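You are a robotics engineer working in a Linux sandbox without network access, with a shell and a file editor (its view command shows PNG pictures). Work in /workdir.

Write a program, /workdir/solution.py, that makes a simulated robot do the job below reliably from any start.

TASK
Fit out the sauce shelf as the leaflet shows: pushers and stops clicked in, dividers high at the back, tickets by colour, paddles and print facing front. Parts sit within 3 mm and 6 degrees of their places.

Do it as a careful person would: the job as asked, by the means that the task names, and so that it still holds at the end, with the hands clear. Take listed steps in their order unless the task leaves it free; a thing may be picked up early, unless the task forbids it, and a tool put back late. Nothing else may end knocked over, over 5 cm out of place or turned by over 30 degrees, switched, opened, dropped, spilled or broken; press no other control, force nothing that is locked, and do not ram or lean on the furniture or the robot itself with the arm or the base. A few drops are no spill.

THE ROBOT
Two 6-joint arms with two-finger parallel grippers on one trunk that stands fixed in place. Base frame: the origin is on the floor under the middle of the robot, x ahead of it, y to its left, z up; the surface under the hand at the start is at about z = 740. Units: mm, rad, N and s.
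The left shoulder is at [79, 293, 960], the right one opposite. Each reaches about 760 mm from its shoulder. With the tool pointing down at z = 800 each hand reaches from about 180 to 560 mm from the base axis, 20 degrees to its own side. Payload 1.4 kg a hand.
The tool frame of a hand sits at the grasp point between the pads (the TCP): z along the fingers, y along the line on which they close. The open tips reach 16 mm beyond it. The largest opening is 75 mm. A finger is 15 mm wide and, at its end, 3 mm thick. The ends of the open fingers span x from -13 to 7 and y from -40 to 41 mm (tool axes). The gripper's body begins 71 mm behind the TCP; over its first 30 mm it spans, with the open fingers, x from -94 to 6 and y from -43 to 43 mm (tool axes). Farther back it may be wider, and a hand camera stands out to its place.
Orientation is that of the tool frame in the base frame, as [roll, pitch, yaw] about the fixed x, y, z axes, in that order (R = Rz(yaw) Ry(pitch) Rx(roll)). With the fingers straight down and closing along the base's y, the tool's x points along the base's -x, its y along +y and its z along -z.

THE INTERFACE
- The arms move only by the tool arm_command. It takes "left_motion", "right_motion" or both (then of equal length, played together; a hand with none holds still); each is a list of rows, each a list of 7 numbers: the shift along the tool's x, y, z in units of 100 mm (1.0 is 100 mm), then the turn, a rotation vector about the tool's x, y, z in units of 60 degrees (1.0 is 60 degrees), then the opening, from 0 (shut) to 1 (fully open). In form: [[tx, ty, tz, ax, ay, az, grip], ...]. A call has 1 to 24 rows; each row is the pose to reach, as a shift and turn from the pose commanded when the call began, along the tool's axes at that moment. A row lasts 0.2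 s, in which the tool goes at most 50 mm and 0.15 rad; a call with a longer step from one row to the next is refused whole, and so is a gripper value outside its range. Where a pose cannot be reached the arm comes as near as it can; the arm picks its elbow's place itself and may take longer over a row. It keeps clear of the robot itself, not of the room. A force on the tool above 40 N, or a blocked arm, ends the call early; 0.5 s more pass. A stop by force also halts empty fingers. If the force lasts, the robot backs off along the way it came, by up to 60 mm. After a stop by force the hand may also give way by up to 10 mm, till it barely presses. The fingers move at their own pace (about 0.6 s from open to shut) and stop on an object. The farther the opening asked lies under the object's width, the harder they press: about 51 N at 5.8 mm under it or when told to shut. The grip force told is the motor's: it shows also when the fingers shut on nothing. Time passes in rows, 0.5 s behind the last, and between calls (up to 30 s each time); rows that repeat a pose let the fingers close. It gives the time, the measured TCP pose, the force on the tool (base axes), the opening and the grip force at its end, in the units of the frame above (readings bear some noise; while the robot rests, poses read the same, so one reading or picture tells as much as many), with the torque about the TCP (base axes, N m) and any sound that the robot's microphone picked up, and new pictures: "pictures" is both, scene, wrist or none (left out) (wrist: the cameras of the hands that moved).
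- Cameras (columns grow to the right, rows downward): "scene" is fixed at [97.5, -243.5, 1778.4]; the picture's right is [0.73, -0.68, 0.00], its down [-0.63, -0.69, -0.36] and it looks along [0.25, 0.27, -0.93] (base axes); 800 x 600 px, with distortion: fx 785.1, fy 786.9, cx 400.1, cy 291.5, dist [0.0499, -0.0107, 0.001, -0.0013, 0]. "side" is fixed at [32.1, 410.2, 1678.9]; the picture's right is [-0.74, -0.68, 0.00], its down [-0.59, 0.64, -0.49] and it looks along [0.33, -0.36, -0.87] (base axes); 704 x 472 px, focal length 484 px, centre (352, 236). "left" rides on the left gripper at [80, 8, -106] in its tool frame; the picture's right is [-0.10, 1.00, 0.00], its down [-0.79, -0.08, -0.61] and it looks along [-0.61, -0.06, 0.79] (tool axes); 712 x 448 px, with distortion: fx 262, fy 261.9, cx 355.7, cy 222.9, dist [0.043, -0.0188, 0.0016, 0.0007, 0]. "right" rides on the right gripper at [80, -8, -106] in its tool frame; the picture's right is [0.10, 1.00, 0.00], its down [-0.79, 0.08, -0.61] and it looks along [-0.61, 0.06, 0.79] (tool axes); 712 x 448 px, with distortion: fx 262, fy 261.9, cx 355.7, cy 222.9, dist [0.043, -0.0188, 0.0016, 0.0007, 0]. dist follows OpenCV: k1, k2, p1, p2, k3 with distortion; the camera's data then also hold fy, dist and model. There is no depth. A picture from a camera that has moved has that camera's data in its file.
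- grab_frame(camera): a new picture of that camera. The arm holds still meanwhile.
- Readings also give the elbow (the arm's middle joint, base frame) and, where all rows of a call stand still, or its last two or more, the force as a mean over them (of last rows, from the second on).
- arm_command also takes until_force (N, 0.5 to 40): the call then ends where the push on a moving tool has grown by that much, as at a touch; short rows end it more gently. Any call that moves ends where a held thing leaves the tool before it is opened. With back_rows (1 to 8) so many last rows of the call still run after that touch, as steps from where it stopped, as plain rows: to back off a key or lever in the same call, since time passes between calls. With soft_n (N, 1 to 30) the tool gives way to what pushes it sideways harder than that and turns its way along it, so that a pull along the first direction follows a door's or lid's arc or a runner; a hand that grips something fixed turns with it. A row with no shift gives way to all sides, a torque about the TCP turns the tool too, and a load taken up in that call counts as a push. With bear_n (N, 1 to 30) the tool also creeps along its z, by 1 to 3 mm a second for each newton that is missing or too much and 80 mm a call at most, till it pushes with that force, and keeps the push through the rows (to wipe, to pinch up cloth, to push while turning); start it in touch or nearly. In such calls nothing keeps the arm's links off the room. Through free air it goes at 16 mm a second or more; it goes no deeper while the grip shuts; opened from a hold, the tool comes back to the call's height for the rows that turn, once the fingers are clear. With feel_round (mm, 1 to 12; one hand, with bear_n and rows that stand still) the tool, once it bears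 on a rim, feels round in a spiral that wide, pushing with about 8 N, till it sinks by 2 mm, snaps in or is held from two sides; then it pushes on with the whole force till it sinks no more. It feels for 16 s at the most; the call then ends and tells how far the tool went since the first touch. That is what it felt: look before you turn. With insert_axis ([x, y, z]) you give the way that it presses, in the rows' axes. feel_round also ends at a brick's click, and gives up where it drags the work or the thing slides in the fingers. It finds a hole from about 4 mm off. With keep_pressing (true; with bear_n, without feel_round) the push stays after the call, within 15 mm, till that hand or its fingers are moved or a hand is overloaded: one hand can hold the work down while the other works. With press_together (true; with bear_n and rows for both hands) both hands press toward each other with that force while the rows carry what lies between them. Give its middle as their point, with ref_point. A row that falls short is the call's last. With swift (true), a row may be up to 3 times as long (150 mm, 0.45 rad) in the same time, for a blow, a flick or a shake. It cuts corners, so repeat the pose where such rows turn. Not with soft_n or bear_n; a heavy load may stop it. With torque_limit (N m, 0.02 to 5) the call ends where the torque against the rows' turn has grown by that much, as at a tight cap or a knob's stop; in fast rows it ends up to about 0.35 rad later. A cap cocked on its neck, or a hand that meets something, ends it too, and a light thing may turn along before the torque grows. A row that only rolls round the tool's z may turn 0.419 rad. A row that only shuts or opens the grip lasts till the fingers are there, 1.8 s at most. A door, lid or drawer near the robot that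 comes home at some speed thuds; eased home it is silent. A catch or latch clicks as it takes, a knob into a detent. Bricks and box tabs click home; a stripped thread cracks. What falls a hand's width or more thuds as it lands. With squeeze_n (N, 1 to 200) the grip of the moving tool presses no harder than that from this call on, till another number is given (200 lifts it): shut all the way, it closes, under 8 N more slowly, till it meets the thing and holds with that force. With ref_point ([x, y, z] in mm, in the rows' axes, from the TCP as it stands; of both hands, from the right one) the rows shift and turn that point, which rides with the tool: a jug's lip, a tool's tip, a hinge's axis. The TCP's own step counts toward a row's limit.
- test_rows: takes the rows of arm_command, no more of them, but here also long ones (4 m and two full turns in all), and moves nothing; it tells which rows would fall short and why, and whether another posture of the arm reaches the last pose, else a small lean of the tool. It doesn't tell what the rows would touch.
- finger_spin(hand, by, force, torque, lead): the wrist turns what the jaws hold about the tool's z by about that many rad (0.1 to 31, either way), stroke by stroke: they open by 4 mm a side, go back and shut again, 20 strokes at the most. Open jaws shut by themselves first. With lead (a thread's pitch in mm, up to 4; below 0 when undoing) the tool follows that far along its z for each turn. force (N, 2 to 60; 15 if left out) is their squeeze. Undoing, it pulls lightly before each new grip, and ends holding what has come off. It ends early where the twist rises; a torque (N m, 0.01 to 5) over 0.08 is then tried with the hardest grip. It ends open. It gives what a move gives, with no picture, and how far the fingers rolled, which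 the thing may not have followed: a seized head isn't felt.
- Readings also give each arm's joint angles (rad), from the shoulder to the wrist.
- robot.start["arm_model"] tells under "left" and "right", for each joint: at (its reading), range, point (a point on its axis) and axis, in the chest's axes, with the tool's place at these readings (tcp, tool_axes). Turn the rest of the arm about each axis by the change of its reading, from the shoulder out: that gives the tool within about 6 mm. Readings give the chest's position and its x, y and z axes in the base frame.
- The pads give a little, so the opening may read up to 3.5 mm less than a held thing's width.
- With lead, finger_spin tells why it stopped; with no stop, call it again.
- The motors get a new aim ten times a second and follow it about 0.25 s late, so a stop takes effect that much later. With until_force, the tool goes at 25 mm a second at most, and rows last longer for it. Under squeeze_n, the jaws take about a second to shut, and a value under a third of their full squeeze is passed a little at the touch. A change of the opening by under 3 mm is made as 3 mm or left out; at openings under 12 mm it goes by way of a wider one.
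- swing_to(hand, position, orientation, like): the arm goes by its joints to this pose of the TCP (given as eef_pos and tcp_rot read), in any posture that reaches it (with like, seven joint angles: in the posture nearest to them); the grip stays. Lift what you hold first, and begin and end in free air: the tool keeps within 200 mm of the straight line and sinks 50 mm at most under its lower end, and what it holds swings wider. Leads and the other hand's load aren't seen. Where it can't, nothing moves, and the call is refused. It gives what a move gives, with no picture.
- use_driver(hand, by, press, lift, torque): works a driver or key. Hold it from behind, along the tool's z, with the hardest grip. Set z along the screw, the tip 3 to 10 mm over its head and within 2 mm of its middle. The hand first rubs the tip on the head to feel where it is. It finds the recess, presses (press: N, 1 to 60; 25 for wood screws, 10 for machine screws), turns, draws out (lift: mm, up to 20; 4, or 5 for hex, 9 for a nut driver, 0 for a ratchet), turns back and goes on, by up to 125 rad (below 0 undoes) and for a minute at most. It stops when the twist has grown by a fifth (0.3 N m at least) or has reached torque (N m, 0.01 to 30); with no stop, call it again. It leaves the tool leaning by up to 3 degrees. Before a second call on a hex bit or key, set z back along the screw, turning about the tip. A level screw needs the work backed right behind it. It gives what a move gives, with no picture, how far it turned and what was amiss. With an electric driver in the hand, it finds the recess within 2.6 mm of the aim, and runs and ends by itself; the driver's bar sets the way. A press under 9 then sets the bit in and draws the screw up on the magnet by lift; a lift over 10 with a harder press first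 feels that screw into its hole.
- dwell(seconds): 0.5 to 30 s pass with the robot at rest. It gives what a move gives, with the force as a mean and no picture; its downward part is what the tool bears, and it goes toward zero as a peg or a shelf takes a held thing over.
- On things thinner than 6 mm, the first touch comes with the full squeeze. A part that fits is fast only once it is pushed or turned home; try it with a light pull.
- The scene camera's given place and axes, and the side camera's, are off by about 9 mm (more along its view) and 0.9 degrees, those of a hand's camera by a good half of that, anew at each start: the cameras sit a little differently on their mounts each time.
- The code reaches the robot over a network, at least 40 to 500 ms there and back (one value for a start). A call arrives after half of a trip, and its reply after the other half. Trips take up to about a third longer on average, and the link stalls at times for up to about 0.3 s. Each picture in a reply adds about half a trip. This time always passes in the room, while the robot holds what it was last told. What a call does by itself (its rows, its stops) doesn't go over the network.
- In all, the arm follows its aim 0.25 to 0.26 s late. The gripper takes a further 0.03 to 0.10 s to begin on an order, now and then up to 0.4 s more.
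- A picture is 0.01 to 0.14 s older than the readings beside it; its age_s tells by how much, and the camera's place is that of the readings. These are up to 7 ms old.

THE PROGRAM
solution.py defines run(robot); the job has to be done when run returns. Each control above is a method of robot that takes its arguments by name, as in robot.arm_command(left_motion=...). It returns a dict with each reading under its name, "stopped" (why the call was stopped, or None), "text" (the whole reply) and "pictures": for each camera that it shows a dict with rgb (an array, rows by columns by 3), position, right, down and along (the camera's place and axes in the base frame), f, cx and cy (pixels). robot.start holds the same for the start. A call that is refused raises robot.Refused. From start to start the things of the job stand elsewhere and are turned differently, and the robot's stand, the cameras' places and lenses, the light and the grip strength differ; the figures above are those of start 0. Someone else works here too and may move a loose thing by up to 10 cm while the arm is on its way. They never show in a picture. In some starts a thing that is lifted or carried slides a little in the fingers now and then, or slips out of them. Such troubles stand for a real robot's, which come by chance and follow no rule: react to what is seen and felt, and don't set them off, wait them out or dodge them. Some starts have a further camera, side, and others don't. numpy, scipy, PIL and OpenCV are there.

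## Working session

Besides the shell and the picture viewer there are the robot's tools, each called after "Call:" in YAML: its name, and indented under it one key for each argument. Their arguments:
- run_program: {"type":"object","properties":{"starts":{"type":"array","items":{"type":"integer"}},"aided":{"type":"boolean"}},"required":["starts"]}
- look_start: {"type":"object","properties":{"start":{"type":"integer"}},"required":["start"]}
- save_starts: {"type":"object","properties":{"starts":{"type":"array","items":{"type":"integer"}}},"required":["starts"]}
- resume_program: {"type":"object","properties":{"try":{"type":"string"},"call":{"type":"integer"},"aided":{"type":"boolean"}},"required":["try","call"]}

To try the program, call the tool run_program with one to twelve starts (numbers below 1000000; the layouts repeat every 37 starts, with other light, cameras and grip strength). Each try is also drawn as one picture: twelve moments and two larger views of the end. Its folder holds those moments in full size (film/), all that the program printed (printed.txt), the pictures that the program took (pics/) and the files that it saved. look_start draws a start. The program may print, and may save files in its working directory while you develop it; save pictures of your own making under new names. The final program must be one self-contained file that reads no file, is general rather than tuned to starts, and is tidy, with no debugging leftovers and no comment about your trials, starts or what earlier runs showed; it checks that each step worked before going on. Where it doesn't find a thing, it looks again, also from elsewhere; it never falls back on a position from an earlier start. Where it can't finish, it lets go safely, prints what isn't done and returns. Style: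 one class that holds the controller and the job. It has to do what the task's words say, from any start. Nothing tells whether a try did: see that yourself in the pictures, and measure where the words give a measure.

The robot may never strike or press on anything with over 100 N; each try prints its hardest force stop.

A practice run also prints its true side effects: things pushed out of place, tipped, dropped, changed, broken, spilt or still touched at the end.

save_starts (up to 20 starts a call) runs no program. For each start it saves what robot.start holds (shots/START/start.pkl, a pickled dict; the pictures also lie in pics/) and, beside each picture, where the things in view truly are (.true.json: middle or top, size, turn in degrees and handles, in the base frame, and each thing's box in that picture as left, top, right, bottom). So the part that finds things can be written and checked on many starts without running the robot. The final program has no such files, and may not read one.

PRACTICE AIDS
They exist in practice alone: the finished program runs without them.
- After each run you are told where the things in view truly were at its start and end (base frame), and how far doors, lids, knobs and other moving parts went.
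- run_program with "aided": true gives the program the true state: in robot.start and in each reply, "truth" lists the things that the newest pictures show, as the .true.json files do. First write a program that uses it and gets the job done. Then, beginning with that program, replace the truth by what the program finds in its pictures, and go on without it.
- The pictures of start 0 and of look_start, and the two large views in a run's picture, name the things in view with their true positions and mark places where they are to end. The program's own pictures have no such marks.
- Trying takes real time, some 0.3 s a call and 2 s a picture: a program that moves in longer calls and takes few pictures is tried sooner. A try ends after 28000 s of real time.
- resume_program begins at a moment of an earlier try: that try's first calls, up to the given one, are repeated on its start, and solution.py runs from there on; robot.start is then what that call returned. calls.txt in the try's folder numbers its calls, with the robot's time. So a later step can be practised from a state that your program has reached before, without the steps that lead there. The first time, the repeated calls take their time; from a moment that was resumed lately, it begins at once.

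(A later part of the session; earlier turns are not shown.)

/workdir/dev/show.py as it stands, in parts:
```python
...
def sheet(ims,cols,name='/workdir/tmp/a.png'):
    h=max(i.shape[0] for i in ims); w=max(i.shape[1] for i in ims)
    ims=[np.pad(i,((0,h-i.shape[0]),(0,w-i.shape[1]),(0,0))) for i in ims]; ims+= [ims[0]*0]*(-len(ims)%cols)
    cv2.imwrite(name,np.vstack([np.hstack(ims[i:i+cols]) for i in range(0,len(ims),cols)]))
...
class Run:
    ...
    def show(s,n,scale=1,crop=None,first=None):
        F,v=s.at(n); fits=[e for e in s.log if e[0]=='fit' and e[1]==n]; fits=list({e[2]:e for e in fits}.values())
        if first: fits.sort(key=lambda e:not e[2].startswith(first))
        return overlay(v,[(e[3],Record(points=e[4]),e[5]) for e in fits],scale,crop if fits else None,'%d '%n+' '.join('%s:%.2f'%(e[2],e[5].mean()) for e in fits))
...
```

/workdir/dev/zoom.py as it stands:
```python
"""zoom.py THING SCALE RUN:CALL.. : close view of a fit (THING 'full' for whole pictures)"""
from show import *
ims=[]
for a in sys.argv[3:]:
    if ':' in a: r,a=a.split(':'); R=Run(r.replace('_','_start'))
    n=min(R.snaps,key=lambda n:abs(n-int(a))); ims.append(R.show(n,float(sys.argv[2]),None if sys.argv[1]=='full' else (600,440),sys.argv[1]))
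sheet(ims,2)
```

Call:
run_program:
  starts: [200,201,202,203,204,205,206,207,208,209,210,211]

```text
start 200: the program ran to its end; ended at 1525 s after 1101 calls; force stops 0; side effects: none; picture: runs/037_start200/film.png
truly, at the start (base frame, mm): lane divider middle [450.0, 181.0, 775.0], turned -90.0 degrees; lane divider middle [450.0, 223.0, 775.0], turned -90.0 degrees; lane divider middle [450.0, 265.0, 775.0], turned -90.0 degrees; lane divider middle [450.0, 307.0, 775.0], turned -90.0 degrees; marinara ticket middle [515.0, -383.0, 758.0], turned -90.0 degrees; pesto ticket middle [575.0, -383.0, 758.0], turned -90.0 degrees; alfredo ticket middle [455.0, -383.0, 758.0], turned -90.0 degrees; header sign middle [450.0, 353.0, 800.0], turned 0.0 degrees; pusher middle [388.0, -265.0, 769.0], turned -78.0 degrees; front stop middle [455.0, -287.0, 766.0], turned -90.0 degrees; pusher middle [303.0, -348.0, 769.0], turned -75.0 degrees; front stop middle [515.0, -287.0, 766.0], turned -90.0 degrees; pusher middle [347.0, -436.0, 759.0], turned -137.0 degrees; front stop middle [575.0, -287.0, 766.0], turned -90.0 degrees; sealed dip cup middle [335.0, 498.0, 760.0], turned -90.0 degrees; frozen spinach stromboli middle [475.0, 498.0, 756.0], turned -93.0 degrees
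truly, at the end (base frame, mm): lane divider middle [460.0, -172.0, 785.0], turned -90.0 degrees; lane divider middle [460.0, -84.0, 785.0], turned -90.0 degrees; lane divider middle [459.0, 4.0, 785.0], turned -90.0 degrees; lane divider middle [460.0, 92.0, 785.0], turned -90.0 degrees; marinara ticket middle [354.0, 47.0, 768.0], turned -89.0 degrees; pesto ticket middle [353.0, -41.0, 768.0], turned -90.0 degrees; alfredo ticket middle [353.0, -128.0, 768.0], turned -90.0 degrees; header sign middle [561.0, -40.0, 810.0], turned -90.0 degrees; pusher middle [505.0, 48.0, 783.0], turned -89.0 degrees; front stop middle [381.0, 48.0, 776.0], turned -90.0 degrees; pusher middle [505.0, -40.0, 783.0], turned -90.0 degrees; front stop middle [381.0, -40.0, 776.0], turned -90.0 degrees; pusher middle [505.0, -128.0, 783.0], turned -90.0 degrees; front stop middle [381.0, -128.0, 776.0], turned -90.0 degrees; sealed dip cup middle [335.0, 498.0, 760.0], turned -90.0 degrees; brown pizza box left front ear middle [304.0, 648.0, 741.0], turned to 0.0 degrees (shut 90.0, open 0.0)
truly, parts that move: brown pizza box left front ear turns from 90 (shut) to 0 (open) degrees: 0 at the start, 0 to 0 on the way, 0 at the end
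Mishap: the pusher isn't where it was
Mishap: the right arm stopped short (stopped in row 2 (right hand): the held thing left the tool; the commanded pose is now the measured one)
Mishap: a ticket doesn't sit right
Mishap: a ticket doesn't sit right
Mishap: a ticket doesn't sit right
Mishap: a ticket doesn't sit right
Mishap: a ticket doesn't sit right
Mishap: a ticket doesn't sit right
Mishap: a ticket doesn't sit right
Mishap: a ticket doesn't sit right
Mishap: a ticket doesn't sit right
Mishap: a ticket doesn't sit right
Mishap: a ticket doesn't sit right
calls 1101 robot t 1524.9 real 1476 in calls 1168

start 201: the program ran to its end; ended at 2093 s after 1329 calls; force stops 0; side effects: none; picture: runs/037_start201/film.png
truly, at the start (base frame, mm): lane divider middle [550.0, 181.0, 775.0], turned -90.0 degrees; lane divider middle [550.0, 223.0, 775.0], turned -90.0 degrees; lane divider middle [550.0, 265.0, 775.0], turned -90.0 degrees; lane divider middle [550.0, 307.0, 775.0], turned -90.0 degrees; marinara ticket middle [615.0, -383.0, 758.0], turned -90.0 degrees; pesto ticket middle [675.0, -383.0, 758.0], turned -90.0 degrees; alfredo ticket middle [555.0, -383.0, 758.0], turned -90.0 degrees; header sign middle [550.0, 353.0, 800.0], turned 0.0 degrees; pusher middle [496.0, -258.0, 769.0], turned -86.0 degrees; front stop middle [555.0, -287.0, 766.0], turned -90.0 degrees; pusher middle [396.0, -279.0, 769.0], turned -84.0 degrees; front stop middle [615.0, -287.0, 766.0], turned -90.0 degrees; pusher middle [453.0, -382.0, 759.0], turned 28.0 degrees; front stop middle [675.0, -287.0, 766.0], turned -90.0 degrees; sealed dip cup middle [435.0, 498.0, 760.0], turned -90.0 degrees; brown pizza box left front ear middle [404.0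, 648.0, 741.0], turned to 0.0 degrees (shut 90.0, open 0.0)
truly, at the end (base frame, mm): lane divider middle [548.0, -171.0, 785.0], turned -90.0 degrees; lane divider middle [548.0, -83.0, 785.0], turned -90.0 degrees; lane divider middle [548.0, 4.0, 785.0], turned -90.0 degrees; lane divider middle [548.0, 92.0, 785.0], turned -90.0 degrees; marinara ticket middle [442.0, 48.0, 768.0], turned -90.0 degrees; pesto ticket middle [443.0, -40.0, 768.0], turned -90.0 degrees; alfredo ticket middle [442.0, -127.0, 768.0], turned -90.0 degrees; header sign middle [649.0, -39.0, 810.0], turned -90.0 degrees; pusher middle [594.0, 48.0, 783.0], turned -90.0 degrees; front stop middle [469.0, 48.0, 776.0], turned -90.0 degrees; pusher middle [594.0, -40.0, 783.0], turned -90.0 degrees; front stop middle [469.0, -40.0, 776.0], turned -90.0 degrees; pusher middle [594.0, -128.0, 783.0], turned -90.0 degrees; front stop middle [469.0, -128.0, 776.0], turned -90.0 degrees; sealed dip cup middle [435.0, 498.0, 760.0], turned -90.0 degrees; brown pizza box left front ear middle [404.0, 648.0, 741.0], turned to 0.0 degrees (shut 90.0, open 0.0)
truly, parts that move: brown pizza box left front ear turns from 90 (shut) to 0 (open) degrees: 0 at the start, 0 to 0 on the way, 0 at the end
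Mishap: a divider doesn't sit right
Mishap: a ticket doesn't sit right
Mishap: a ticket doesn't sit right
Mishap: a ticket doesn't sit right
Mishap: a ticket doesn't sit right
Mishap: a ticket doesn't sit right
Mishap: a ticket doesn't sit right
Mishap: a ticket doesn't sit right
Mishap: a ticket doesn't sit right
Mishap: a ticket doesn't sit right
Mishap: a ticket doesn't sit right
Mishap: a ticket doesn't sit right
Mishap: a ticket doesn't sit right
Mishap: a ticket doesn't sit right
Not fitted: ticket
calls 1329 robot t 2092.5 real 2029 in calls 1721

start 202: the program ran to its end; ended at 1265 s after 935 calls; force stops 2, the hardest at 45 N; side effects: none; picture: runs/037_start202/film.png
truly, at the start (base frame, mm): lane divider middle [450.0, 131.0, 775.0], turned -90.0 degrees; lane divider middle [450.0, 173.0, 775.0], turned -90.0 degrees; lane divider middle [450.0, 215.0, 775.0], turned -90.0 degrees; lane divider middle [450.0, 257.0, 775.0], turned -90.0 degrees; marinara ticket middle [515.0, -433.0, 758.0], turned -90.0 degrees; pesto ticket middle [575.0, -433.0, 758.0], turned -90.0 degrees; alfredo ticket middle [455.0, -433.0, 758.0], turned -90.0 degrees; header sign middle [450.0, 303.0, 800.0], turned 0.0 degrees; pusher middle [295.0, -256.0, 769.0], turned -86.0 degrees; front stop middle [455.0, -337.0, 766.0], turned -90.0 degrees; pusher middle [311.0, -347.0, 769.0], turned -67.0 degrees; front stop middle [515.0, -337.0, 766.0], turned -90.0 degrees; pusher middle [347.0, -471.0, 769.0], turned -110.0 degrees; front stop middle [575.0, -337.0, 766.0], turned -90.0 degrees; sealed dip cup middle [335.0, 448.0, 760.0], turned -90.0 degrees; frozen spinach stromboli middle [475.0, 448.0, 756.0], turned -93.0 degrees
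truly, at the end (base frame, mm): lane divider middle [459.0, -223.0, 785.0], turned -90.0 degrees; lane divider middle [459.0, -134.0, 785.0], turned -90.0 degrees; lane divider middle [460.0, -47.0, 785.0], turned -90.0 degrees; lane divider middle [460.0, 41.0, 785.0], turned -90.0 degrees; marinara ticket middle [354.0, -3.0, 768.0], turned -90.0 degrees; pesto ticket middle [353.0, -91.0, 768.0], turned -90.0 degrees; alfredo ticket middle [353.0, -179.0, 768.0], turned -90.0 degrees; header sign middle [561.0, -90.0, 810.0], turned -90.0 degrees; pusher middle [505.0, -179.0, 783.0], turned -90.0 degrees; front stop middle [381.0, -2.0, 776.0], turned -90.0 degrees; pusher middle [505.0, -91.0, 783.0], turned -90.0 degrees; front stop middle [381.0, -90.0, 776.0], turned -90.0 degrees; pusher middle [505.0, -3.0, 783.0], turned -91.0 degrees; front stop middle [381.0, -178.0, 776.0], turned -90.0 degrees; sealed dip cup middle [335.0, 448.0, 760.0], turned -90.0 degrees; brown pizza box inner wall middle [430.0, 545.0, 741.0], turned to 0.0 degrees (shut 90.0, open 0.0)
truly, parts that move: brown pizza box left front ear turns from 90 (shut) to 0 (open) degrees: 0 at the start, 0 to 0 on the way, 0 at the end; brown pizza box inner wall turns from 90 (shut) to 0 (open) degrees: 0 at the start, 0 to 0 on the way, 0 at the end
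Mishap: something is in the left hand's way
Mishap: the header doesn't go in
Mishap: the left arm stopped short (stopped in row 5 (left hand): the force on the tool passed its limit at 45 N (the readings are from after the stop); the commanded pose is now the measured one)
Mishap: something is in the left hand's way
Mishap: something is in the left hand's way
Mishap: something is in the left hand's way
Mishap: something is in the left hand's way
Mishap: something is in the left hand's way
Mishap: the left arm stopped short (stopped in row 5 (left hand): the force on the tool passed its limit at 40 N (the readings are from after the stop); the commanded pose is now the measured one)
Mishap: something is in the left hand's way
Mishap: something is in the left hand's way
Mishap: the header doesn't go in
calls 935 robot t 1264.9 real 1590 in calls 1375

start 203: the program ran to its end; ended at 1312 s after 781 calls; force stops 0; side effects: none; picture: runs/037_start203/film.png
truly, at the start (base frame, mm): lane divider middle [400.0, 281.0, 775.0], turned -90.0 degrees; lane divider middle [400.0, 323.0, 775.0], turned -90.0 degrees; lane divider middle [400.0, 365.0, 775.0], turned -90.0 degrees; lane divider middle [400.0, 407.0, 775.0], turned -90.0 degrees; marinara ticket middle [465.0, -283.0, 758.0], turned -90.0 degrees; pesto ticket middle [525.0, -283.0, 758.0], turned -90.0 degrees; alfredo ticket middle [405.0, -283.0, 758.0], turned -90.0 degrees; header sign middle [400.0, 453.0, 800.0], turned 0.0 degrees; pusher middle [326.0, -165.0, 759.0], turned -51.0 degrees; front stop middle [405.0, -187.0, 766.0], turned -90.0 degrees; pusher middle [251.0, -257.0, 759.0], turned 84.0 degrees; front stop middle [465.0, -187.0, 766.0], turned -90.0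 degrees; pusher middle [337.0, -335.0, 769.0], turned -59.0 degrees; front stop middle [525.0, -187.0, 766.0], turned -90.0 degrees; sauce shelf middle [410.0, 60.0, 752.0], turned -90.0 degrees; sauce shelf leaflet middle [750.0, -5.0, 873.0], turned -88.0 degrees
truly, at the end (base frame, mm): lane divider middle [448.0, -72.0, 785.0], turned -90.0 degrees; lane divider middle [447.0, 16.0, 785.0], turned -90.0 degrees; lane divider middle [447.0, 103.0, 785.0], turned -90.0 degrees; lane divider middle [446.0, 192.0, 785.0], turned -90.0 degrees; marinara ticket middle [341.0, 147.0, 768.0], turned -90.0 degrees; pesto ticket middle [341.0, 59.0, 768.0], turned -90.0 degrees; alfredo ticket middle [341.0, -29.0, 768.0], turned -90.0 degrees; header sign middle [548.0, 60.0, 810.0], turned -90.0 degrees; pusher middle [493.0, -28.0, 783.0], turned -90.0 degrees; front stop middle [368.0, 59.0, 776.0], turned -90.0 degrees; pusher middle [493.0, 60.0, 783.0], turned -90.0 degrees; front stop middle [368.0, 147.0, 776.0], turned -90.0 degrees; pusher middle [492.0, 148.0, 783.0], turned -90.0 degrees; front stop middle [368.0, -29.0, 776.0], turned -90.0 degrees; sealed dip cup middle [285.0, 598.0, 760.0], turned -90.0 degrees; frozen spinach stromboli middle [425.0, 598.0, 756.0], turned -93.0 degrees
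Mishap: a ticket doesn't sit right
calls 781 robot t 1311.9 real 1251 in calls 1037

start 204: the program ran to its end; ended at 1481 s after 871 calls; force stops 0; side effects: none; picture: runs/037_start204/film.png
truly, at the start (base frame, mm): lane divider middle [500.0, 281.0, 775.0], turned -90.0 degrees; lane divider middle [500.0, 323.0, 775.0], turned -90.0 degrees; lane divider middle [500.0, 365.0, 775.0], turned -90.0 degrees; lane divider middle [500.0, 407.0, 775.0], turned -90.0 degrees; marinara ticket middle [565.0, -283.0, 758.0], turned -90.0 degrees; pesto ticket middle [625.0, -283.0, 758.0], turned -90.0 degrees; alfredo ticket middle [505.0, -283.0, 758.0], turned -90.0 degrees; header sign middle [500.0, 453.0, 800.0], turned 0.0 degrees; pusher middle [372.0, -153.0, 769.0], turned -93.0 degrees; front stop middle [505.0, -187.0, 766.0], turned -90.0 degrees; pusher middle [405.0, -225.0, 769.0], turned -82.0 degrees; front stop middle [565.0, -187.0, 766.0], turned -90.0 degrees; pusher middle [362.0, -301.0, 759.0], turned 176.0 degrees; front stop middle [625.0, -187.0, 766.0], turned -90.0 degrees; sauce shelf middle [510.0, 60.0, 752.0], turned -90.0 degrees; punch carrier middle [545.0, -685.0, 751.0], turned -90.0 degrees
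truly, at the end (base frame, mm): lane divider middle [501.0, -71.0, 785.0], turned -89.0 degrees; lane divider middle [500.0, 16.0, 785.0], turned -89.0 degrees; lane divider middle [499.0, 104.0, 785.0], turned -89.0 degrees; lane divider middle [498.0, 192.0, 785.0], turned -89.0 degrees; marinara ticket middle [393.0, 147.0, 768.0], turned -89.0 degrees; pesto ticket middle [395.0, 59.0, 768.0], turned -89.0 degrees; alfredo ticket middle [394.0, -29.0, 768.0], turned -89.0 degrees; header sign middle [600.0, 61.0, 810.0], turned -89.0 degrees; pusher middle [545.0, 61.0, 783.0], turned -89.0 degrees; front stop middle [420.0, 147.0, 776.0], turned -90.0 degrees; pusher middle [544.0, 149.0, 783.0], turned -89.0 degrees; front stop middle [421.0, 59.0, 776.0], turned -90.0 degrees; pusher middle [546.0, -27.0, 783.0], turned -90.0 degrees; front stop middle [422.0, -29.0, 776.0], turned -89.0 degrees; sealed dip cup middle [385.0, 598.0, 760.0], turned -90.0 degrees; brown pizza box left front ear middle [354.0, 748.0, 741.0], turned to 0.0 degrees (shut 90.0, open 0.0)
truly, parts that move: brown pizza box left front ear turns from 90 (shut) to 0 (open) degrees: 0 at the start, 0 to 0 on the way, 0 at the end
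Mishap: the pusher isn't where it was
Mishap: a ticket doesn't sit right
Mishap: a ticket doesn't sit right
Mishap: a ticket doesn't sit right
Mishap: a ticket doesn't sit right
calls 871 robot t 1480.5 real 1380 in calls 1129

start 205: the program ran to its end; ended at 1549 s after 1004 calls; force stops 0; side effects: none; picture: runs/037_start205/film.png
truly, at the start (base frame, mm): lane divider middle [450.0, 281.0, 775.0], turned -90.0 degrees; lane divider middle [450.0, 323.0, 775.0], turned -90.0 degrees; lane divider middle [450.0, 365.0, 775.0], turned -90.0 degrees; lane divider middle [450.0, 407.0, 775.0], turned -90.0 degrees; marinara ticket middle [515.0, -283.0, 758.0], turned -90.0 degrees; pesto ticket middle [575.0, -283.0, 758.0], turned -90.0 degrees; alfredo ticket middle [455.0, -283.0, 758.0], turned -90.0 degrees; header sign middle [450.0, 453.0, 800.0], turned 0.0 degrees; pusher middle [302.0, -104.0, 769.0], turned -74.0 degrees; front stop middle [455.0, -187.0, 766.0], turned -90.0 degrees; pusher middle [384.0, -169.0, 769.0], turned -74.0 degrees; front stop middle [515.0, -187.0, 766.0], turned -90.0 degrees; pusher middle [349.0, -301.0, 759.0], turned 128.0 degrees; front stop middle [575.0, -187.0, 766.0], turned -90.0 degrees; sauce shelf middle [460.0, 60.0, 752.0], turned -90.0 degrees; punch carrier middle [495.0, -685.0, 751.0], turned -90.0 degrees
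truly, at the end (base frame, mm): lane divider middle [459.0, -72.0, 785.0], turned -90.0 degrees; lane divider middle [459.0, 16.0, 785.0], turned -90.0 degrees; lane divider middle [459.0, 105.0, 785.0], turned -90.0 degrees; lane divider middle [459.0, 192.0, 785.0], turned -90.0 degrees; marinara ticket middle [353.0, 149.0, 768.0], turned -90.0 degrees; pesto ticket middle [354.0, 60.0, 768.0], turned -90.0 degrees; alfredo ticket middle [353.0, -28.0, 768.0], turned -90.0 degrees; header sign middle [561.0, 61.0, 810.0], turned -90.0 degrees; pusher middle [505.0, 149.0, 783.0], turned -90.0 degrees; front stop middle [380.0, 149.0, 776.0], turned -90.0 degrees; pusher middle [505.0, 61.0, 783.0], turned -90.0 degrees; front stop middle [380.0, 61.0, 776.0], turned -90.0 degrees; pusher middle [505.0, -27.0, 783.0], turned -90.0 degrees; front stop middle [380.0, -27.0, 776.0], turned -90.0 degrees; sealed dip cup middle [335.0, 598.0, 760.0], turned -90.0 degrees; frozen spinach stromboli middle [475.0, 598.0, 756.0], turned -93.0 degrees
Mishap: a ticket doesn't sit right
Mishap: a pusher doesn't sit right
Mishap: a pusher doesn't sit right
Mishap: a ticket doesn't sit right
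Mishap: a pusher doesn't sit right
Mishap: a pusher doesn't sit right
Mishap: a pusher doesn't sit right
Mishap: a ticket doesn't sit right
Mishap: a ticket doesn't sit right
calls 1004 robot t 1549.2 real 1471 in calls 1179

start 206: the program ran to its end; ended at 2261 s after 1419 calls; force stops 0; side effects: none; picture: runs/037_start206/film.png
truly, at the start (base frame, mm): lane divider middle [500.0, 281.0, 775.0], turned -90.0 degrees; lane divider middle [500.0, 323.0, 775.0], turned -90.0 degrees; lane divider middle [500.0, 365.0, 775.0], turned -90.0 degrees; lane divider middle [500.0, 407.0, 775.0], turned -90.0 degrees; marinara ticket middle [565.0, -283.0, 758.0], turned -90.0 degrees; pesto ticket middle [625.0, -283.0, 758.0], turned -90.0 degrees; alfredo ticket middle [505.0, -283.0, 758.0], turned -90.0 degrees; header sign middle [500.0, 453.0, 800.0], turned 0.0 degrees; pusher middle [361.0, -161.0, 759.0], turned 112.0 degrees; front stop middle [505.0, -187.0, 766.0], turned -90.0 degrees; pusher middle [387.0, -253.0, 769.0], turned -89.0 degrees; front stop middle [565.0, -187.0, 766.0], turned -90.0 degrees; pusher middle [420.0, -346.0, 769.0], turned -85.0 degrees; front stop middle [625.0, -187.0, 766.0], turned -90.0 degrees; sauce shelf middle [510.0, 60.0, 752.0], turned -90.0 degrees; punch carrier middle [545.0, -685.0, 751.0], turned -90.0 degrees
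truly, at the end (base frame, mm): lane divider middle [468.0, -74.0, 785.0], turned -89.0 degrees; lane divider middle [467.0, 15.0, 785.0], turned -89.0 degrees; lane divider middle [466.0, 103.0, 785.0], turned -89.0 degrees; lane divider middle [464.0, 191.0, 785.0], turned -89.0 degrees; marinara ticket middle [359.0, 145.0, 768.0], turned -89.0 degrees; pesto ticket middle [359.0, 58.0, 768.0], turned -89.0 degrees; alfredo ticket middle [361.0, -31.0, 768.0], turned -89.0 degrees; header sign middle [567.0, 61.0, 810.0], turned -89.0 degrees; pusher middle [513.0, -29.0, 783.0], turned -89.0 degrees; front stop middle [386.0, 145.0, 776.0], turned -89.0 degrees; pusher middle [510.0, 147.0, 783.0], turned -89.0 degrees; front stop middle [387.0, 57.0, 776.0], turned -89.0 degrees; pusher middle [512.0, 59.0, 783.0], turned -89.0 degrees; front stop middle [389.0, -31.0, 776.0], turned -89.0 degrees; sealed dip cup middle [385.0, 598.0, 760.0], turned -90.0 degrees; brown pizza box left front ear middle [354.0, 748.0, 741.0], turned to 0.0 degrees (shut 90.0, open 0.0)
truly, parts that move: brown pizza box left front ear turns from 90 (shut) to 0 (open) degrees: 0 at the start, 0 to 0 on the way, 0 at the end
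Mishap: a ticket doesn't sit right
Mishap: a ticket doesn't sit right
Mishap: a pusher doesn't sit right
Mishap: a ticket doesn't sit right
Mishap: a ticket doesn't sit right
Mishap: a pusher doesn't sit right
Mishap: a ticket doesn't sit right
Mishap: a ticket doesn't sit right
Mishap: a ticket doesn't sit right
Mishap: a ticket doesn't sit right
Mishap: a ticket doesn't sit right
Mishap: a ticket doesn't sit right
Mishap: a ticket doesn't sit right
Mishap: a ticket doesn't sit right
Not fitted: ticket, ticket
The shelf has not been pushed back to its place.
calls 1419 robot t 2260.4 real 2088 in calls 1719

start 207: the program ran to its end; ended at 1498 s after 981 calls; force stops 0; side effects: none; picture: runs/037_start207/film.png
truly, at the start (base frame, mm): lane divider middle [450.0, 181.0, 775.0], turned -90.0 degrees; lane divider middle [450.0, 223.0, 775.0], turned -90.0 degrees; lane divider middle [450.0, 265.0, 775.0], turned -90.0 degrees; lane divider middle [450.0, 307.0, 775.0], turned -90.0 degrees; marinara ticket middle [515.0, -383.0, 758.0], turned -90.0 degrees; pesto ticket middle [575.0, -383.0, 758.0], turned -90.0 degrees; alfredo ticket middle [455.0, -383.0, 758.0], turned -90.0 degrees; header sign middle [450.0, 353.0, 800.0], turned 0.0 degrees; pusher middle [294.0, -253.0, 769.0], turned -65.0 degrees; front stop middle [455.0, -287.0, 766.0], turned -90.0 degrees; pusher middle [390.0, -316.0, 769.0], turned -90.0 degrees; front stop middle [515.0, -287.0, 766.0], turned -90.0 degrees; pusher middle [290.0, -429.0, 769.0], turned -105.0 degrees; front stop middle [575.0, -287.0, 766.0], turned -90.0 degrees; sealed dip cup middle [335.0, 498.0, 760.0], turned -90.0 degrees; frozen spinach stromboli middle [475.0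, 498.0, 756.0], turned -93.0 degrees
truly, at the end (base frame, mm): lane divider middle [460.0, -173.0, 785.0], turned -90.0 degrees; lane divider middle [460.0, -84.0, 785.0], turned -90.0 degrees; lane divider middle [460.0, 4.0, 785.0], turned -90.0 degrees; lane divider middle [459.0, 92.0, 785.0], turned -90.0 degrees; marinara ticket middle [353.0, 48.0, 768.0], turned -90.0 degrees; pesto ticket middle [354.0, -41.0, 768.0], turned -90.0 degrees; alfredo ticket middle [354.0, -129.0, 768.0], turned -90.0 degrees; header sign middle [561.0, -40.0, 810.0], turned -90.0 degrees; pusher middle [505.0, -40.0, 783.0], turned -90.0 degrees; front stop middle [381.0, 47.0, 776.0], turned -90.0 degrees; pusher middle [505.0, 48.0, 783.0], turned -89.0 degrees; front stop middle [381.0, -41.0, 776.0], turned -90.0 degrees; pusher middle [505.0, -128.0, 783.0], turned -90.0 degrees; front stop middle [381.0, -129.0, 776.0], turned -90.0 degrees; sealed dip cup middle [335.0, 498.0, 760.0], turned -90.0 degrees; brown pizza box left front ear middle [304.0, 648.0, 741.0], turned to 0.0 degrees (shut 90.0, open 0.0)
truly, parts that move: brown pizza box left front ear turns from 90 (shut) to 0 (open) degrees: 0 at the start, 0 to 0 on the way, 0 at the end
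Mishap: a ticket doesn't sit right
Mishap: a ticket doesn't sit right
Mishap: a ticket doesn't sit right
Mishap: a ticket doesn't sit right
Mishap: a ticket doesn't sit right
Mishap: a ticket doesn't sit right
Mishap: a pusher doesn't sit right
Mishap: a ticket doesn't sit right
Mishap: a ticket doesn't sit right
Mishap: a ticket doesn't sit right
Mishap: a ticket doesn't sit right
Mishap: a ticket doesn't sit right
Mishap: a ticket doesn't sit right
calls 981 robot t 1498.3 real 1415 in calls 1126

start 208: the program ran to its end; ended at 1588 s after 982 calls; force stops 0; side effects: none; picture: runs/037_start208/film.png
truly, at the start (base frame, mm): lane divider middle [450.0, 181.0, 775.0], turned -90.0 degrees; lane divider middle [450.0, 223.0, 775.0], turned -90.0 degrees; lane divider middle [450.0, 265.0, 775.0], turned -90.0 degrees; lane divider middle [450.0, 307.0, 775.0], turned -90.0 degrees; marinara ticket middle [515.0, -383.0, 758.0], turned -90.0 degrees; pesto ticket middle [575.0, -383.0, 758.0], turned -90.0 degrees; alfredo ticket middle [455.0, -383.0, 758.0], turned -90.0 degrees; header sign middle [450.0, 353.0, 800.0], turned 0.0 degrees; pusher middle [297.0, -216.0, 769.0], turned -74.0 degrees; front stop middle [455.0, -287.0, 766.0], turned -90.0 degrees; pusher middle [346.0, -294.0, 769.0], turned -68.0 degrees; front stop middle [515.0, -287.0, 766.0], turned -90.0 degrees; pusher middle [374.0, -419.0, 769.0], turned -124.0 degrees; front stop middle [575.0, -287.0, 766.0], turned -90.0 degrees; sealed dip cup middle [335.0, 498.0, 760.0], turned -90.0 degrees; frozen spinach stromboli middle [475.0, 498.0, 756.0], turned -93.0 degrees
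truly, at the end (base frame, mm): lane divider middle [445.0, -171.0, 785.0], turned -90.0 degrees; lane divider middle [445.0, -84.0, 785.0], turned -90.0 degrees; lane divider middle [445.0, 4.0, 785.0], turned -90.0 degrees; lane divider middle [445.0, 92.0, 785.0], turned -91.0 degrees; marinara ticket middle [339.0, 48.0, 768.0], turned -90.0 degrees; pesto ticket middle [339.0, -40.0, 768.0], turned -90.0 degrees; alfredo ticket middle [339.0, -128.0, 768.0], turned -90.0 degrees; header sign middle [546.0, -39.0, 810.0], turned -90.0 degrees; pusher middle [491.0, -40.0, 783.0], turned -90.0 degrees; front stop middle [366.0, 49.0, 776.0], turned -90.0 degrees; pusher middle [490.0, -128.0, 783.0], turned -90.0 degrees; front stop middle [366.0, -39.0, 776.0], turned -90.0 degrees; pusher middle [491.0, 48.0, 783.0], turned -90.0 degrees; front stop middle [366.0, -127.0, 776.0], turned -90.0 degrees; sealed dip cup middle [335.0, 498.0, 760.0], turned -90.0 degrees; brown pizza box left front ear middle [304.0, 648.0, 741.0], turned to 0.0 degrees (shut 90.0, open 0.0)
truly, parts that move: brown pizza box left front ear turns from 90 (shut) to 0 (open) degrees: 0 at the start, 0 to 0 on the way, 0 at the end
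Mishap: a ticket doesn't sit right
Mishap: a ticket doesn't sit right
Mishap: a ticket doesn't sit right
Mishap: a ticket doesn't sit right
Mishap: a ticket doesn't sit right
Mishap: a ticket doesn't sit right
Mishap: a ticket doesn't sit right
Mishap: a ticket doesn't sit right
Mishap: a ticket doesn't sit right
Mishap: a ticket doesn't sit right
Mishap: a ticket doesn't sit right
Mishap: a ticket doesn't sit right
Mishap: a ticket doesn't sit right
Mishap: a ticket doesn't sit right
Not fitted: ticket
calls 982 robot t 1588.1 real 1488 in calls 1189

start 209: the program ran to its end; ended at 1049 s after 614 calls; force stops 0; side effects: none; picture: runs/037_start209/film.png
truly, at the start (base frame, mm): lane divider middle [450.0, 281.0, 775.0], turned -90.0 degrees; lane divider middle [450.0, 323.0, 775.0], turned -90.0 degrees; lane divider middle [450.0, 365.0, 775.0], turned -90.0 degrees; lane divider middle [450.0, 407.0, 775.0], turned -90.0 degrees; marinara ticket middle [515.0, -283.0, 758.0], turned -90.0 degrees; pesto ticket middle [575.0, -283.0, 758.0], turned -90.0 degrees; alfredo ticket middle [455.0, -283.0, 758.0], turned -90.0 degrees; header sign middle [450.0, 453.0, 800.0], turned 0.0 degrees; pusher middle [376.0, -150.0, 769.0], turned -116.0 degrees; front stop middle [455.0, -187.0, 766.0], turned -90.0 degrees; pusher middle [306.0, -149.0, 769.0], turned -81.0 degrees; front stop middle [515.0, -187.0, 766.0], turned -90.0 degrees; pusher middle [365.0, -306.0, 759.0], turned -103.0 degrees; front stop middle [575.0, -187.0, 766.0], turned -90.0 degrees; sauce shelf middle [460.0, 60.0, 752.0], turned -90.0 degrees; punch carrier middle [495.0, -685.0, 751.0], turned -90.0 degrees
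truly, at the end (base frame, mm): lane divider middle [460.0, -72.0, 785.0], turned -90.0 degrees; lane divider middle [459.0, 16.0, 785.0], turned -90.0 degrees; lane divider middle [460.0, 104.0, 785.0], turned -90.0 degrees; lane divider middle [459.0, 192.0, 785.0], turned -90.0 degrees; marinara ticket middle [354.0, 148.0, 768.0], turned -90.0 degrees; pesto ticket middle [354.0, 59.0, 768.0], turned -90.0 degrees; alfredo ticket middle [354.0, -29.0, 768.0], turned -90.0 degrees; header sign middle [561.0, 59.0, 810.0], turned -90.0 degrees; pusher middle [505.0, 60.0, 783.0], turned -90.0 degrees; front stop middle [381.0, 148.0, 776.0], turned -90.0 degrees; pusher middle [505.0, 148.0, 783.0], turned -90.0 degrees; front stop middle [381.0, 60.0, 776.0], turned -90.0 degrees; pusher middle [505.0, -28.0, 783.0], turned -90.0 degrees; front stop middle [381.0, -28.0, 776.0], turned -90.0 degrees; sealed dip cup middle [335.0, 598.0, 760.0], turned -90.0 degrees; frozen spinach stromboli middle [475.0, 598.0, 756.0], turned -93.0 degrees
calls 614 robot t 1049.0 real 1023 in calls 836

start 210: the program ran to its end; ended at 1903 s after 1351 calls; force stops 0; side effects: none; picture: runs/037_start210/film.png
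truly, at the start (base frame, mm): lane divider middle [450.0, 131.0, 775.0], turned -90.0 degrees; lane divider middle [450.0, 173.0, 775.0], turned -90.0 degrees; lane divider middle [450.0, 215.0, 775.0], turned -90.0 degrees; lane divider middle [450.0, 257.0, 775.0], turned -90.0 degrees; marinara ticket middle [515.0, -433.0, 758.0], turned -90.0 degrees; pesto ticket middle [575.0, -433.0, 758.0], turned -90.0 degrees; alfredo ticket middle [455.0, -433.0, 758.0], turned -90.0 degrees; header sign middle [450.0, 303.0, 800.0], turned 0.0 degrees; pusher middle [352.0, -310.0, 759.0], turned -70.0 degrees; front stop middle [455.0, -337.0, 766.0], turned -90.0 degrees; pusher middle [316.0, -397.0, 769.0], turned -87.0 degrees; front stop middle [515.0, -337.0, 766.0], turned -90.0 degrees; pusher middle [315.0, -482.0, 759.0], turned 171.0 degrees; front stop middle [575.0, -337.0, 766.0], turned -90.0 degrees; sealed dip cup middle [335.0, 448.0, 760.0], turned -90.0 degrees; frozen spinach stromboli middle [475.0, 448.0, 756.0], turned -93.0 degrees
truly, at the end (base frame, mm): lane divider middle [459.0, -222.0, 785.0], turned -90.0 degrees; lane divider middle [459.0, -133.0, 785.0], turned -90.0 degrees; lane divider middle [460.0, -46.0, 785.0], turned -90.0 degrees; lane divider middle [460.0, 42.0, 785.0], turned -90.0 degrees; marinara ticket middle [353.0, -1.0, 768.0], turned -90.0 degrees; pesto ticket middle [354.0, -90.0, 768.0], turned -90.0 degrees; alfredo ticket middle [353.0, -178.0, 768.0], turned -90.0 degrees; header sign middle [561.0, -91.0, 810.0], turned -90.0 degrees; pusher middle [505.0, -178.0, 783.0], turned -90.0 degrees; front stop middle [381.0, -2.0, 776.0], turned -90.0 degrees; pusher middle [505.0, -2.0, 783.0], turned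 -90.0 degrees; front stop middle [381.0, -90.0, 776.0], turned -90.0 degrees; pusher middle [505.0, -90.0, 783.0], turned -90.0 degrees; front stop middle [380.0, -178.0, 776.0], turned -90.0 degrees; sealed dip cup middle [335.0, 448.0, 760.0], turned -90.0 degrees; brown pizza box left front ear middle [304.0, 598.0, 741.0], turned to 0.0 degrees (shut 90.0, open 0.0)
truly, parts that move: brown pizza box left front ear turns from 90 (shut) to 0 (open) degrees: 0 at the start, 0 to 0 on the way, 0 at the end
Mishap: a pusher doesn't sit right
Mishap: a ticket doesn't sit right
Mishap: a ticket doesn't sit right
Mishap: a ticket doesn't sit right
Mishap: a pusher doesn't sit right
Mishap: a ticket doesn't sit right
Mishap: a pusher doesn't sit right
Mishap: a pusher doesn't sit right
Mishap: a pusher doesn't sit right
Mishap: a pusher doesn't sit right
Mishap: a ticket doesn't sit right
Mishap: a pusher doesn't sit right
Mishap: no hand can bring a ticket to its place
Mishap: no hand can bring a ticket to its place
Not fitted: ticket
calls 1351 robot t 1903.0 real 1863 in calls 1526

start 211: the program ran to its end; ended at 1904 s after 1167 calls; force stops 0; side effects: none; picture: runs/037_start211/film.png
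truly, at the start (base frame, mm): lane divider middle [500.0, 181.0, 775.0], turned -90.0 degrees; lane divider middle [500.0, 223.0, 775.0], turned -90.0 degrees; lane divider middle [500.0, 265.0, 775.0], turned -90.0 degrees; lane divider middle [500.0, 307.0, 775.0], turned -90.0 degrees; marinara ticket middle [565.0, -383.0, 758.0], turned -90.0 degrees; pesto ticket middle [625.0, -383.0, 758.0], turned -90.0 degrees; alfredo ticket middle [505.0, -383.0, 758.0], turned -90.0 degrees; header sign middle [500.0, 353.0, 800.0], turned 0.0 degrees; pusher middle [343.0, -255.0, 769.0], turned -62.0 degrees; front stop middle [505.0, -287.0, 766.0], turned -90.0 degrees; pusher middle [432.0, -275.0, 769.0], turned -118.0 degrees; front stop middle [565.0, -287.0, 766.0], turned -90.0 degrees; pusher middle [357.0, -401.0, 769.0], turned -75.0 degrees; front stop middle [625.0, -287.0, 766.0], turned -90.0 degrees; sauce shelf middle [510.0, -40.0, 752.0], turned -90.0 degrees
truly, at the end (base frame, mm): lane divider middle [461.0, -172.0, 785.0], turned -91.0 degrees; lane divider middle [463.0, -85.0, 785.0], turned -91.0 degrees; lane divider middle [464.0, 3.0, 785.0], turned -91.0 degrees; lane divider middle [466.0, 92.0, 785.0], turned -91.0 degrees; marinara ticket middle [359.0, 49.0, 768.0], turned -91.0 degrees; pesto ticket middle [356.0, -39.0, 768.0], turned -91.0 degrees; alfredo ticket middle [356.0, -126.0, 768.0], turned -91.0 degrees; header sign middle [564.0, -42.0, 810.0], turned -91.0 degrees; pusher middle [509.0, -41.0, 783.0], turned -91.0 degrees; front stop middle [386.0, 49.0, 776.0], turned -91.0 degrees; pusher middle [511.0, 47.0, 783.0], turned -92.0 degrees; front stop middle [385.0, -39.0, 776.0], turned -91.0 degrees; pusher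 middle [507.0, -129.0, 783.0], turned -91.0 degrees; front stop middle [383.0, -127.0, 776.0], turned -91.0 degrees; sealed dip cup middle [385.0, 498.0, 760.0], turned -90.0 degrees; brown pizza box left front ear middle [354.0, 648.0, 741.0], turned to 0.0 degrees (shut 90.0, open 0.0)
truly, parts that move: brown pizza box left front ear turns from 90 (shut) to 0 (open) degrees: 0 at the start, 0 to 0 on the way, 0 at the end
Mishap: a ticket doesn't sit right
Mishap: a ticket doesn't sit right
Mishap: a ticket doesn't sit right
Mishap: a ticket doesn't sit right
Mishap: a ticket doesn't sit right
Mishap: a ticket doesn't sit right
Mishap: a ticket doesn't sit right
Mishap: a ticket doesn't sit right
Mishap: a ticket doesn't sit right
Mishap: a ticket doesn't sit right
Mishap: a ticket doesn't sit right
Mishap: a ticket doesn't sit right
Mishap: a ticket doesn't sit right
Mishap: a ticket doesn't sit right
Not fitted: ticket
The shelf has not been pushed back to its place.
calls 1167 robot t 1904.3 real 1824 in calls 1477
```

```bash
cd /workdir && export OMP_NUM_THREADS=1 && cat > dev/sits.py <<'E'
import sys,glob,re,numpy as np
for f in sorted(glob.glob(f'/workdir/runs/{sys.argv[1]}*/log.txt')):
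    out=[]
    for l in open(f):
        if ' sits ' in l:
            v=np.array(re.findall(r'-?\d+\.\d*',l),float)
            if max(np.hypot(*v[:2]),v[2])>2.3 or np.linalg.norm(v[3:])>4.5: out.append(l.split()[0]+l.split()[2]+' '+','.join('%.0f'%x for x in v))
    print(f.split('/')[3],len(out),' '.join(out[:int(sys.argv[2]) if len(sys.argv)>2 else 4]))
E
python dev/sits.py 037; python - <<'E'
import sys; sys.path.insert(0,'dev')
from show import *
ims=[]
for r in ('037_start208','037_start205'):
    R=Run(r)
    ns=[n for n in R.snaps if len({e[2] for e in R.log if e[0]=='fit' and e[1]==n and e[2].startswith('ticket')})>=3]
    for n in ns[:2]: ims.append(R.show(n,2.4,(900,600),'shelf'))
sheet(ims,2)
E
```

```text
037_start200 11 [737]ticket0 1,1,7,-1,2,-1 [771]ticket0 1,1,7,-1,3,-0 [806]ticket0 1,1,7,-1,3,-1 [840]ticket0 1,1,7,-1,2,-1
037_start201 17 [586]divider2 -0,5,-2,-9,-1,-0 [595]divider2 2,4,0,-7,1,-0 [839]ticket0 0,0,7,-0,2,-0 [914]ticket0 0,0,7,-0,2,-0
037_start202 0 
037_start203 2 [725]ticket0 1,1,7,-1,2,-1 [725]ticket2 0,1,6,-0,0,1
037_start204 5 [683]ticket0 -0,-1,7,1,1,0 [720]ticket0 0,1,7,-1,2,-1 [752]ticket0 0,1,7,-1,1,-1 [817]ticket0 0,1,7,-1,2,-1
037_start205 15 [604]ticket0 1,1,7,-1,3,-1 [631]ticket0 2,0,-1,-0,5,0 [641]pusher1 -2,-0,-0,-0,-0,-5 [672]pusher1 -1,0,-0,-0,-0,-6
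037_start206 31 [679]ticket0 0,1,6,-1,2,-1 [717]ticket0 1,1,6,-1,3,-0 [717]ticket1 0,-0,8,1,3,-0 [770]pusher0 -4,-4,0,-1,-1,-6
037_start207 14 [537]ticket0 1,1,6,-0,3,-0 [569]ticket0 1,1,6,-1,3,-0 [602]ticket0 1,1,7,-1,3,-1 [635]ticket0 1,1,7,-1,2,-1
037_start208 14 [554]ticket0 0,1,6,-1,1,-1 [586]ticket0 1,1,6,-1,3,-0 [618]ticket0 1,1,5,-0,5,0 [650]ticket0 1,1,6,-1,4,-1
037_start209 0 
037_start210 27 [675]pusher1 -3,-4,0,-0,-1,-3 [675]ticket0 0,1,6,-1,0,-2 [727]ticket0 1,1,7,-1,3,-1 [727]ticket1 1,1,6,-1,3,-1
037_start211 20 [618]ticket0 0,0,6,-0,3,-1 [618]ticket1 -0,0,8,1,3,0 [668]ticket1 0,0,9,1,3,-0 [700]ticket0 1,-1,5,1,3,1
```

View /workdir/tmp/a.png

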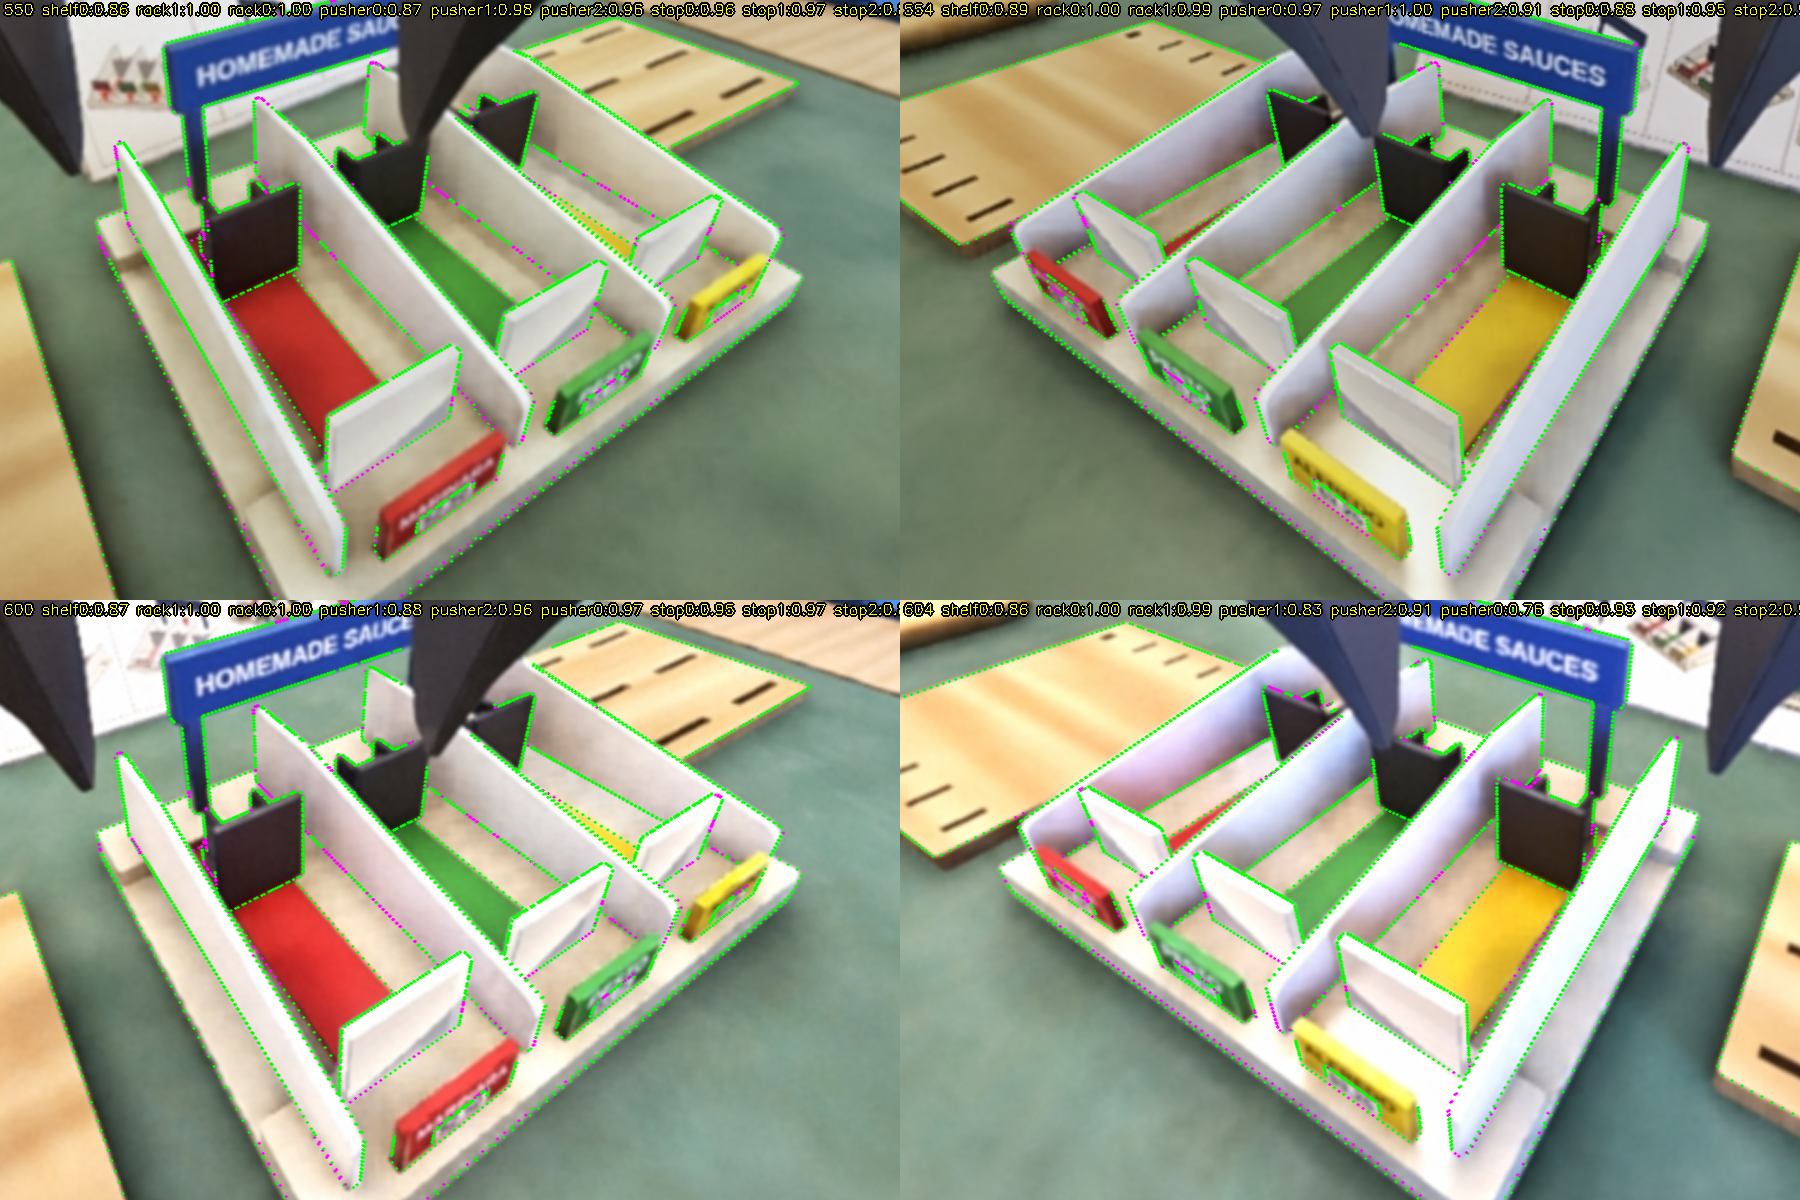

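```bash
cd /workdir && export OMP_NUM_THREADS=1 && dev/ev 037_start202 | tail -32; n=$(grep -m1 "move header" runs/037_start202/log.txt | sed 's/\[\([0-9]*\).*/\1/'); G="grasp \|held \|above\|wiggle\|gauge\|fit header" W=140 dev/ev 037_start202 $n $((n+45)) | head -50
```

```text
[46] move pusher0 right cost 7.8 [-23.4 0. 49.6] [ 0.3 0. -0.9] to [48. 88. 14.] [1. 0. 0.] True
[78] move pusher1 right cost 5.4 [ 0.3 0. 38.1] [ 0.2 0. -0.9] to [48. 0. 14.] [1. 0. 0.] True
[107] move pusher2 right cost 5.2 [ 0.6 0. 38.5] [ 0.1 0. -0.9] to [ 48. -88. 14.] [1. 0. 0.] True
[138] move stop0 right cost 5.2 [-3.6 0. 44.1] [ 0.2 0. -0.9] to [-79. 88. 10.] [1. 0. 0.] True
[171] move stop1 right cost 5.0 [-3.6 0. 44.1] [ 0.2 0. -0.9] to [-79. 0. 10.] [1. 0. 0.] True
[202] move stop2 right cost 5.1 [-3.9 0. 43.6] [ 0.3 0. -0.9] to [-79. -88. 10.] [1. 0. 0.] True
[232] move divider0 right cost 6.9 [ 5.7 0. 50. ] [ 0.7 0. -0.7] to [ 0. -132. 11.] [1. 0. 0.] True
[271] move divider1 left cost 6.9 [ 5.7 0. 50. ] [ 0.7 0. -0.7] to [ 0. -44. 11.] [1. 0. 0.] True
[314] move divider2 left cost 5.3 [ 6.0 0. 51.6] [ 0.3 0. -0.9] to [ 0. 44. 11.] [1. 0. 0.] True
[353] move divider3 left cost 8.0 [34.3 0. 59.1] [ 0.2 0. -0.9] to [ 0. 132. 11.] [1. 0. 0.] True
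[395] move ticket0 right cost 6.3 [-5.9 0. 34.6] [ 0.3 0. -0.9] to [-106. 88. 10.] [1. 0. 0.] True
[434] move ticket1 right cost 7.0 [-5.9 0. 34.6] [ 0.3 0. -0.9] to [-106. 0. 10.] [1. 0. 0.] True
[471] move ticket2 right cost 6.9 [-5.9 0. 34.6] [ 0.3 0. -0.9] to [-106. -88. 10.] [1. 0. 0.] True
[507] move header0 left cost 10.8 [ 0. 29.1 106.9] [-0. -0.8 -0.5 ] to [101. 0. 10.] [1. 0. 0.] True
[537] MISHAP something is in the left hand's way
[646] MISHAP the header doesn't go in
[667] stopped "left joints allow a turn about the tool's z of: [1.51, -1.51]", 'stops so far: 1, the hardest at 45 N', 'stopped in row 5 (left hand): 
[702] MISHAP something is in the left hand's way
[710] MISHAP something is in the left hand's way
[718] MISHAP something is in the left hand's way
[726] MISHAP something is in the left hand's way
[734] MISHAP something is in the left hand's way
[748] SLID header0
[749] stopped "left joints allow a turn about the tool's z of: [0.0, 0.0]", 'stops so far: 2, the hardest at 45 N', 'stopped in row 5 (left hand): the
[758] MISHAP something is in the left hand's way
[765] MISHAP something is in the left hand's way
[779] SLID header0
[871] MISHAP the header doesn't go in
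[886] SLID header0
[930] SLID ticket2
[934] SLID ticket2
[513] fit header0 BAD sh 0.6 n 140 blur 2.1 chi 10 [-0.3 0.7 -0.8 0.6 0.3 -0.1]
[513] fit header0 OK sh 0.7 n 140 blur 11.5 chi 2 [-0.7 1.7 -1.2 0.8 0.7 0.0]
[518] fit header0 OK sh 0.8 n 205 blur 0.6 chi 2 [ 0.1 -0.1 0.0 -0.0 -0.2 0.0]
[518] grasp header [-0.3 0.1 -0.8 0.0 -0.3 -0.0]
[523] fit header0 BAD sh 0.4 n 196 blur 0.9 chi 22 [-1.7 0.4 -0.9 -0. 0.6 0.5]
[523] fit header0 BAD sh 0.5 n 196 blur 2.1 chi 4 [-1.6 0.4 -2.2 0.7 0.2 0.4]
[523] held header [ 0. 0.3 -0.9 0.1 -0. -0. ] 8.8
[530] fit header0 BAD sh 0.6 n 162 blur 1.8 chi 7 [-0.3 2.6 3.6 0.3 0.1 0.0]
[530] fit header0 BAD sh 0.6 n 166 blur 5.1 chi 1 [-1.0 2.1 3.8 0.4 0.2 -0.0]
[532] fit header0 BAD sh 0.3 n 171 blur 0.9 chi 8 [-0.3 4.6 -1.2 2.5 0.2 0.1]
[532] fit header0 BAD sh 0.5 n 199 blur 2.3 chi 8 [-0.9 3.2 -3.3 4.6 -0.5 0.5]
[552] fit header0 OK sh 0.7 n 181 blur 2.0 chi 2 [-0.0 4.7 -0.7 3.2 0.1 0.0]
[552] fit header0 OK sh 0.7 n 182 blur 5.9 chi 1 [-0.1 4.7 -0.8 3.2 0.3 0.0]
```

```bash
cd /workdir && export OMP_NUM_THREADS=1 && python dev/zoom.py full 1.2 037_202:513 518 523 530 532 552
```

```text
(no output)
```

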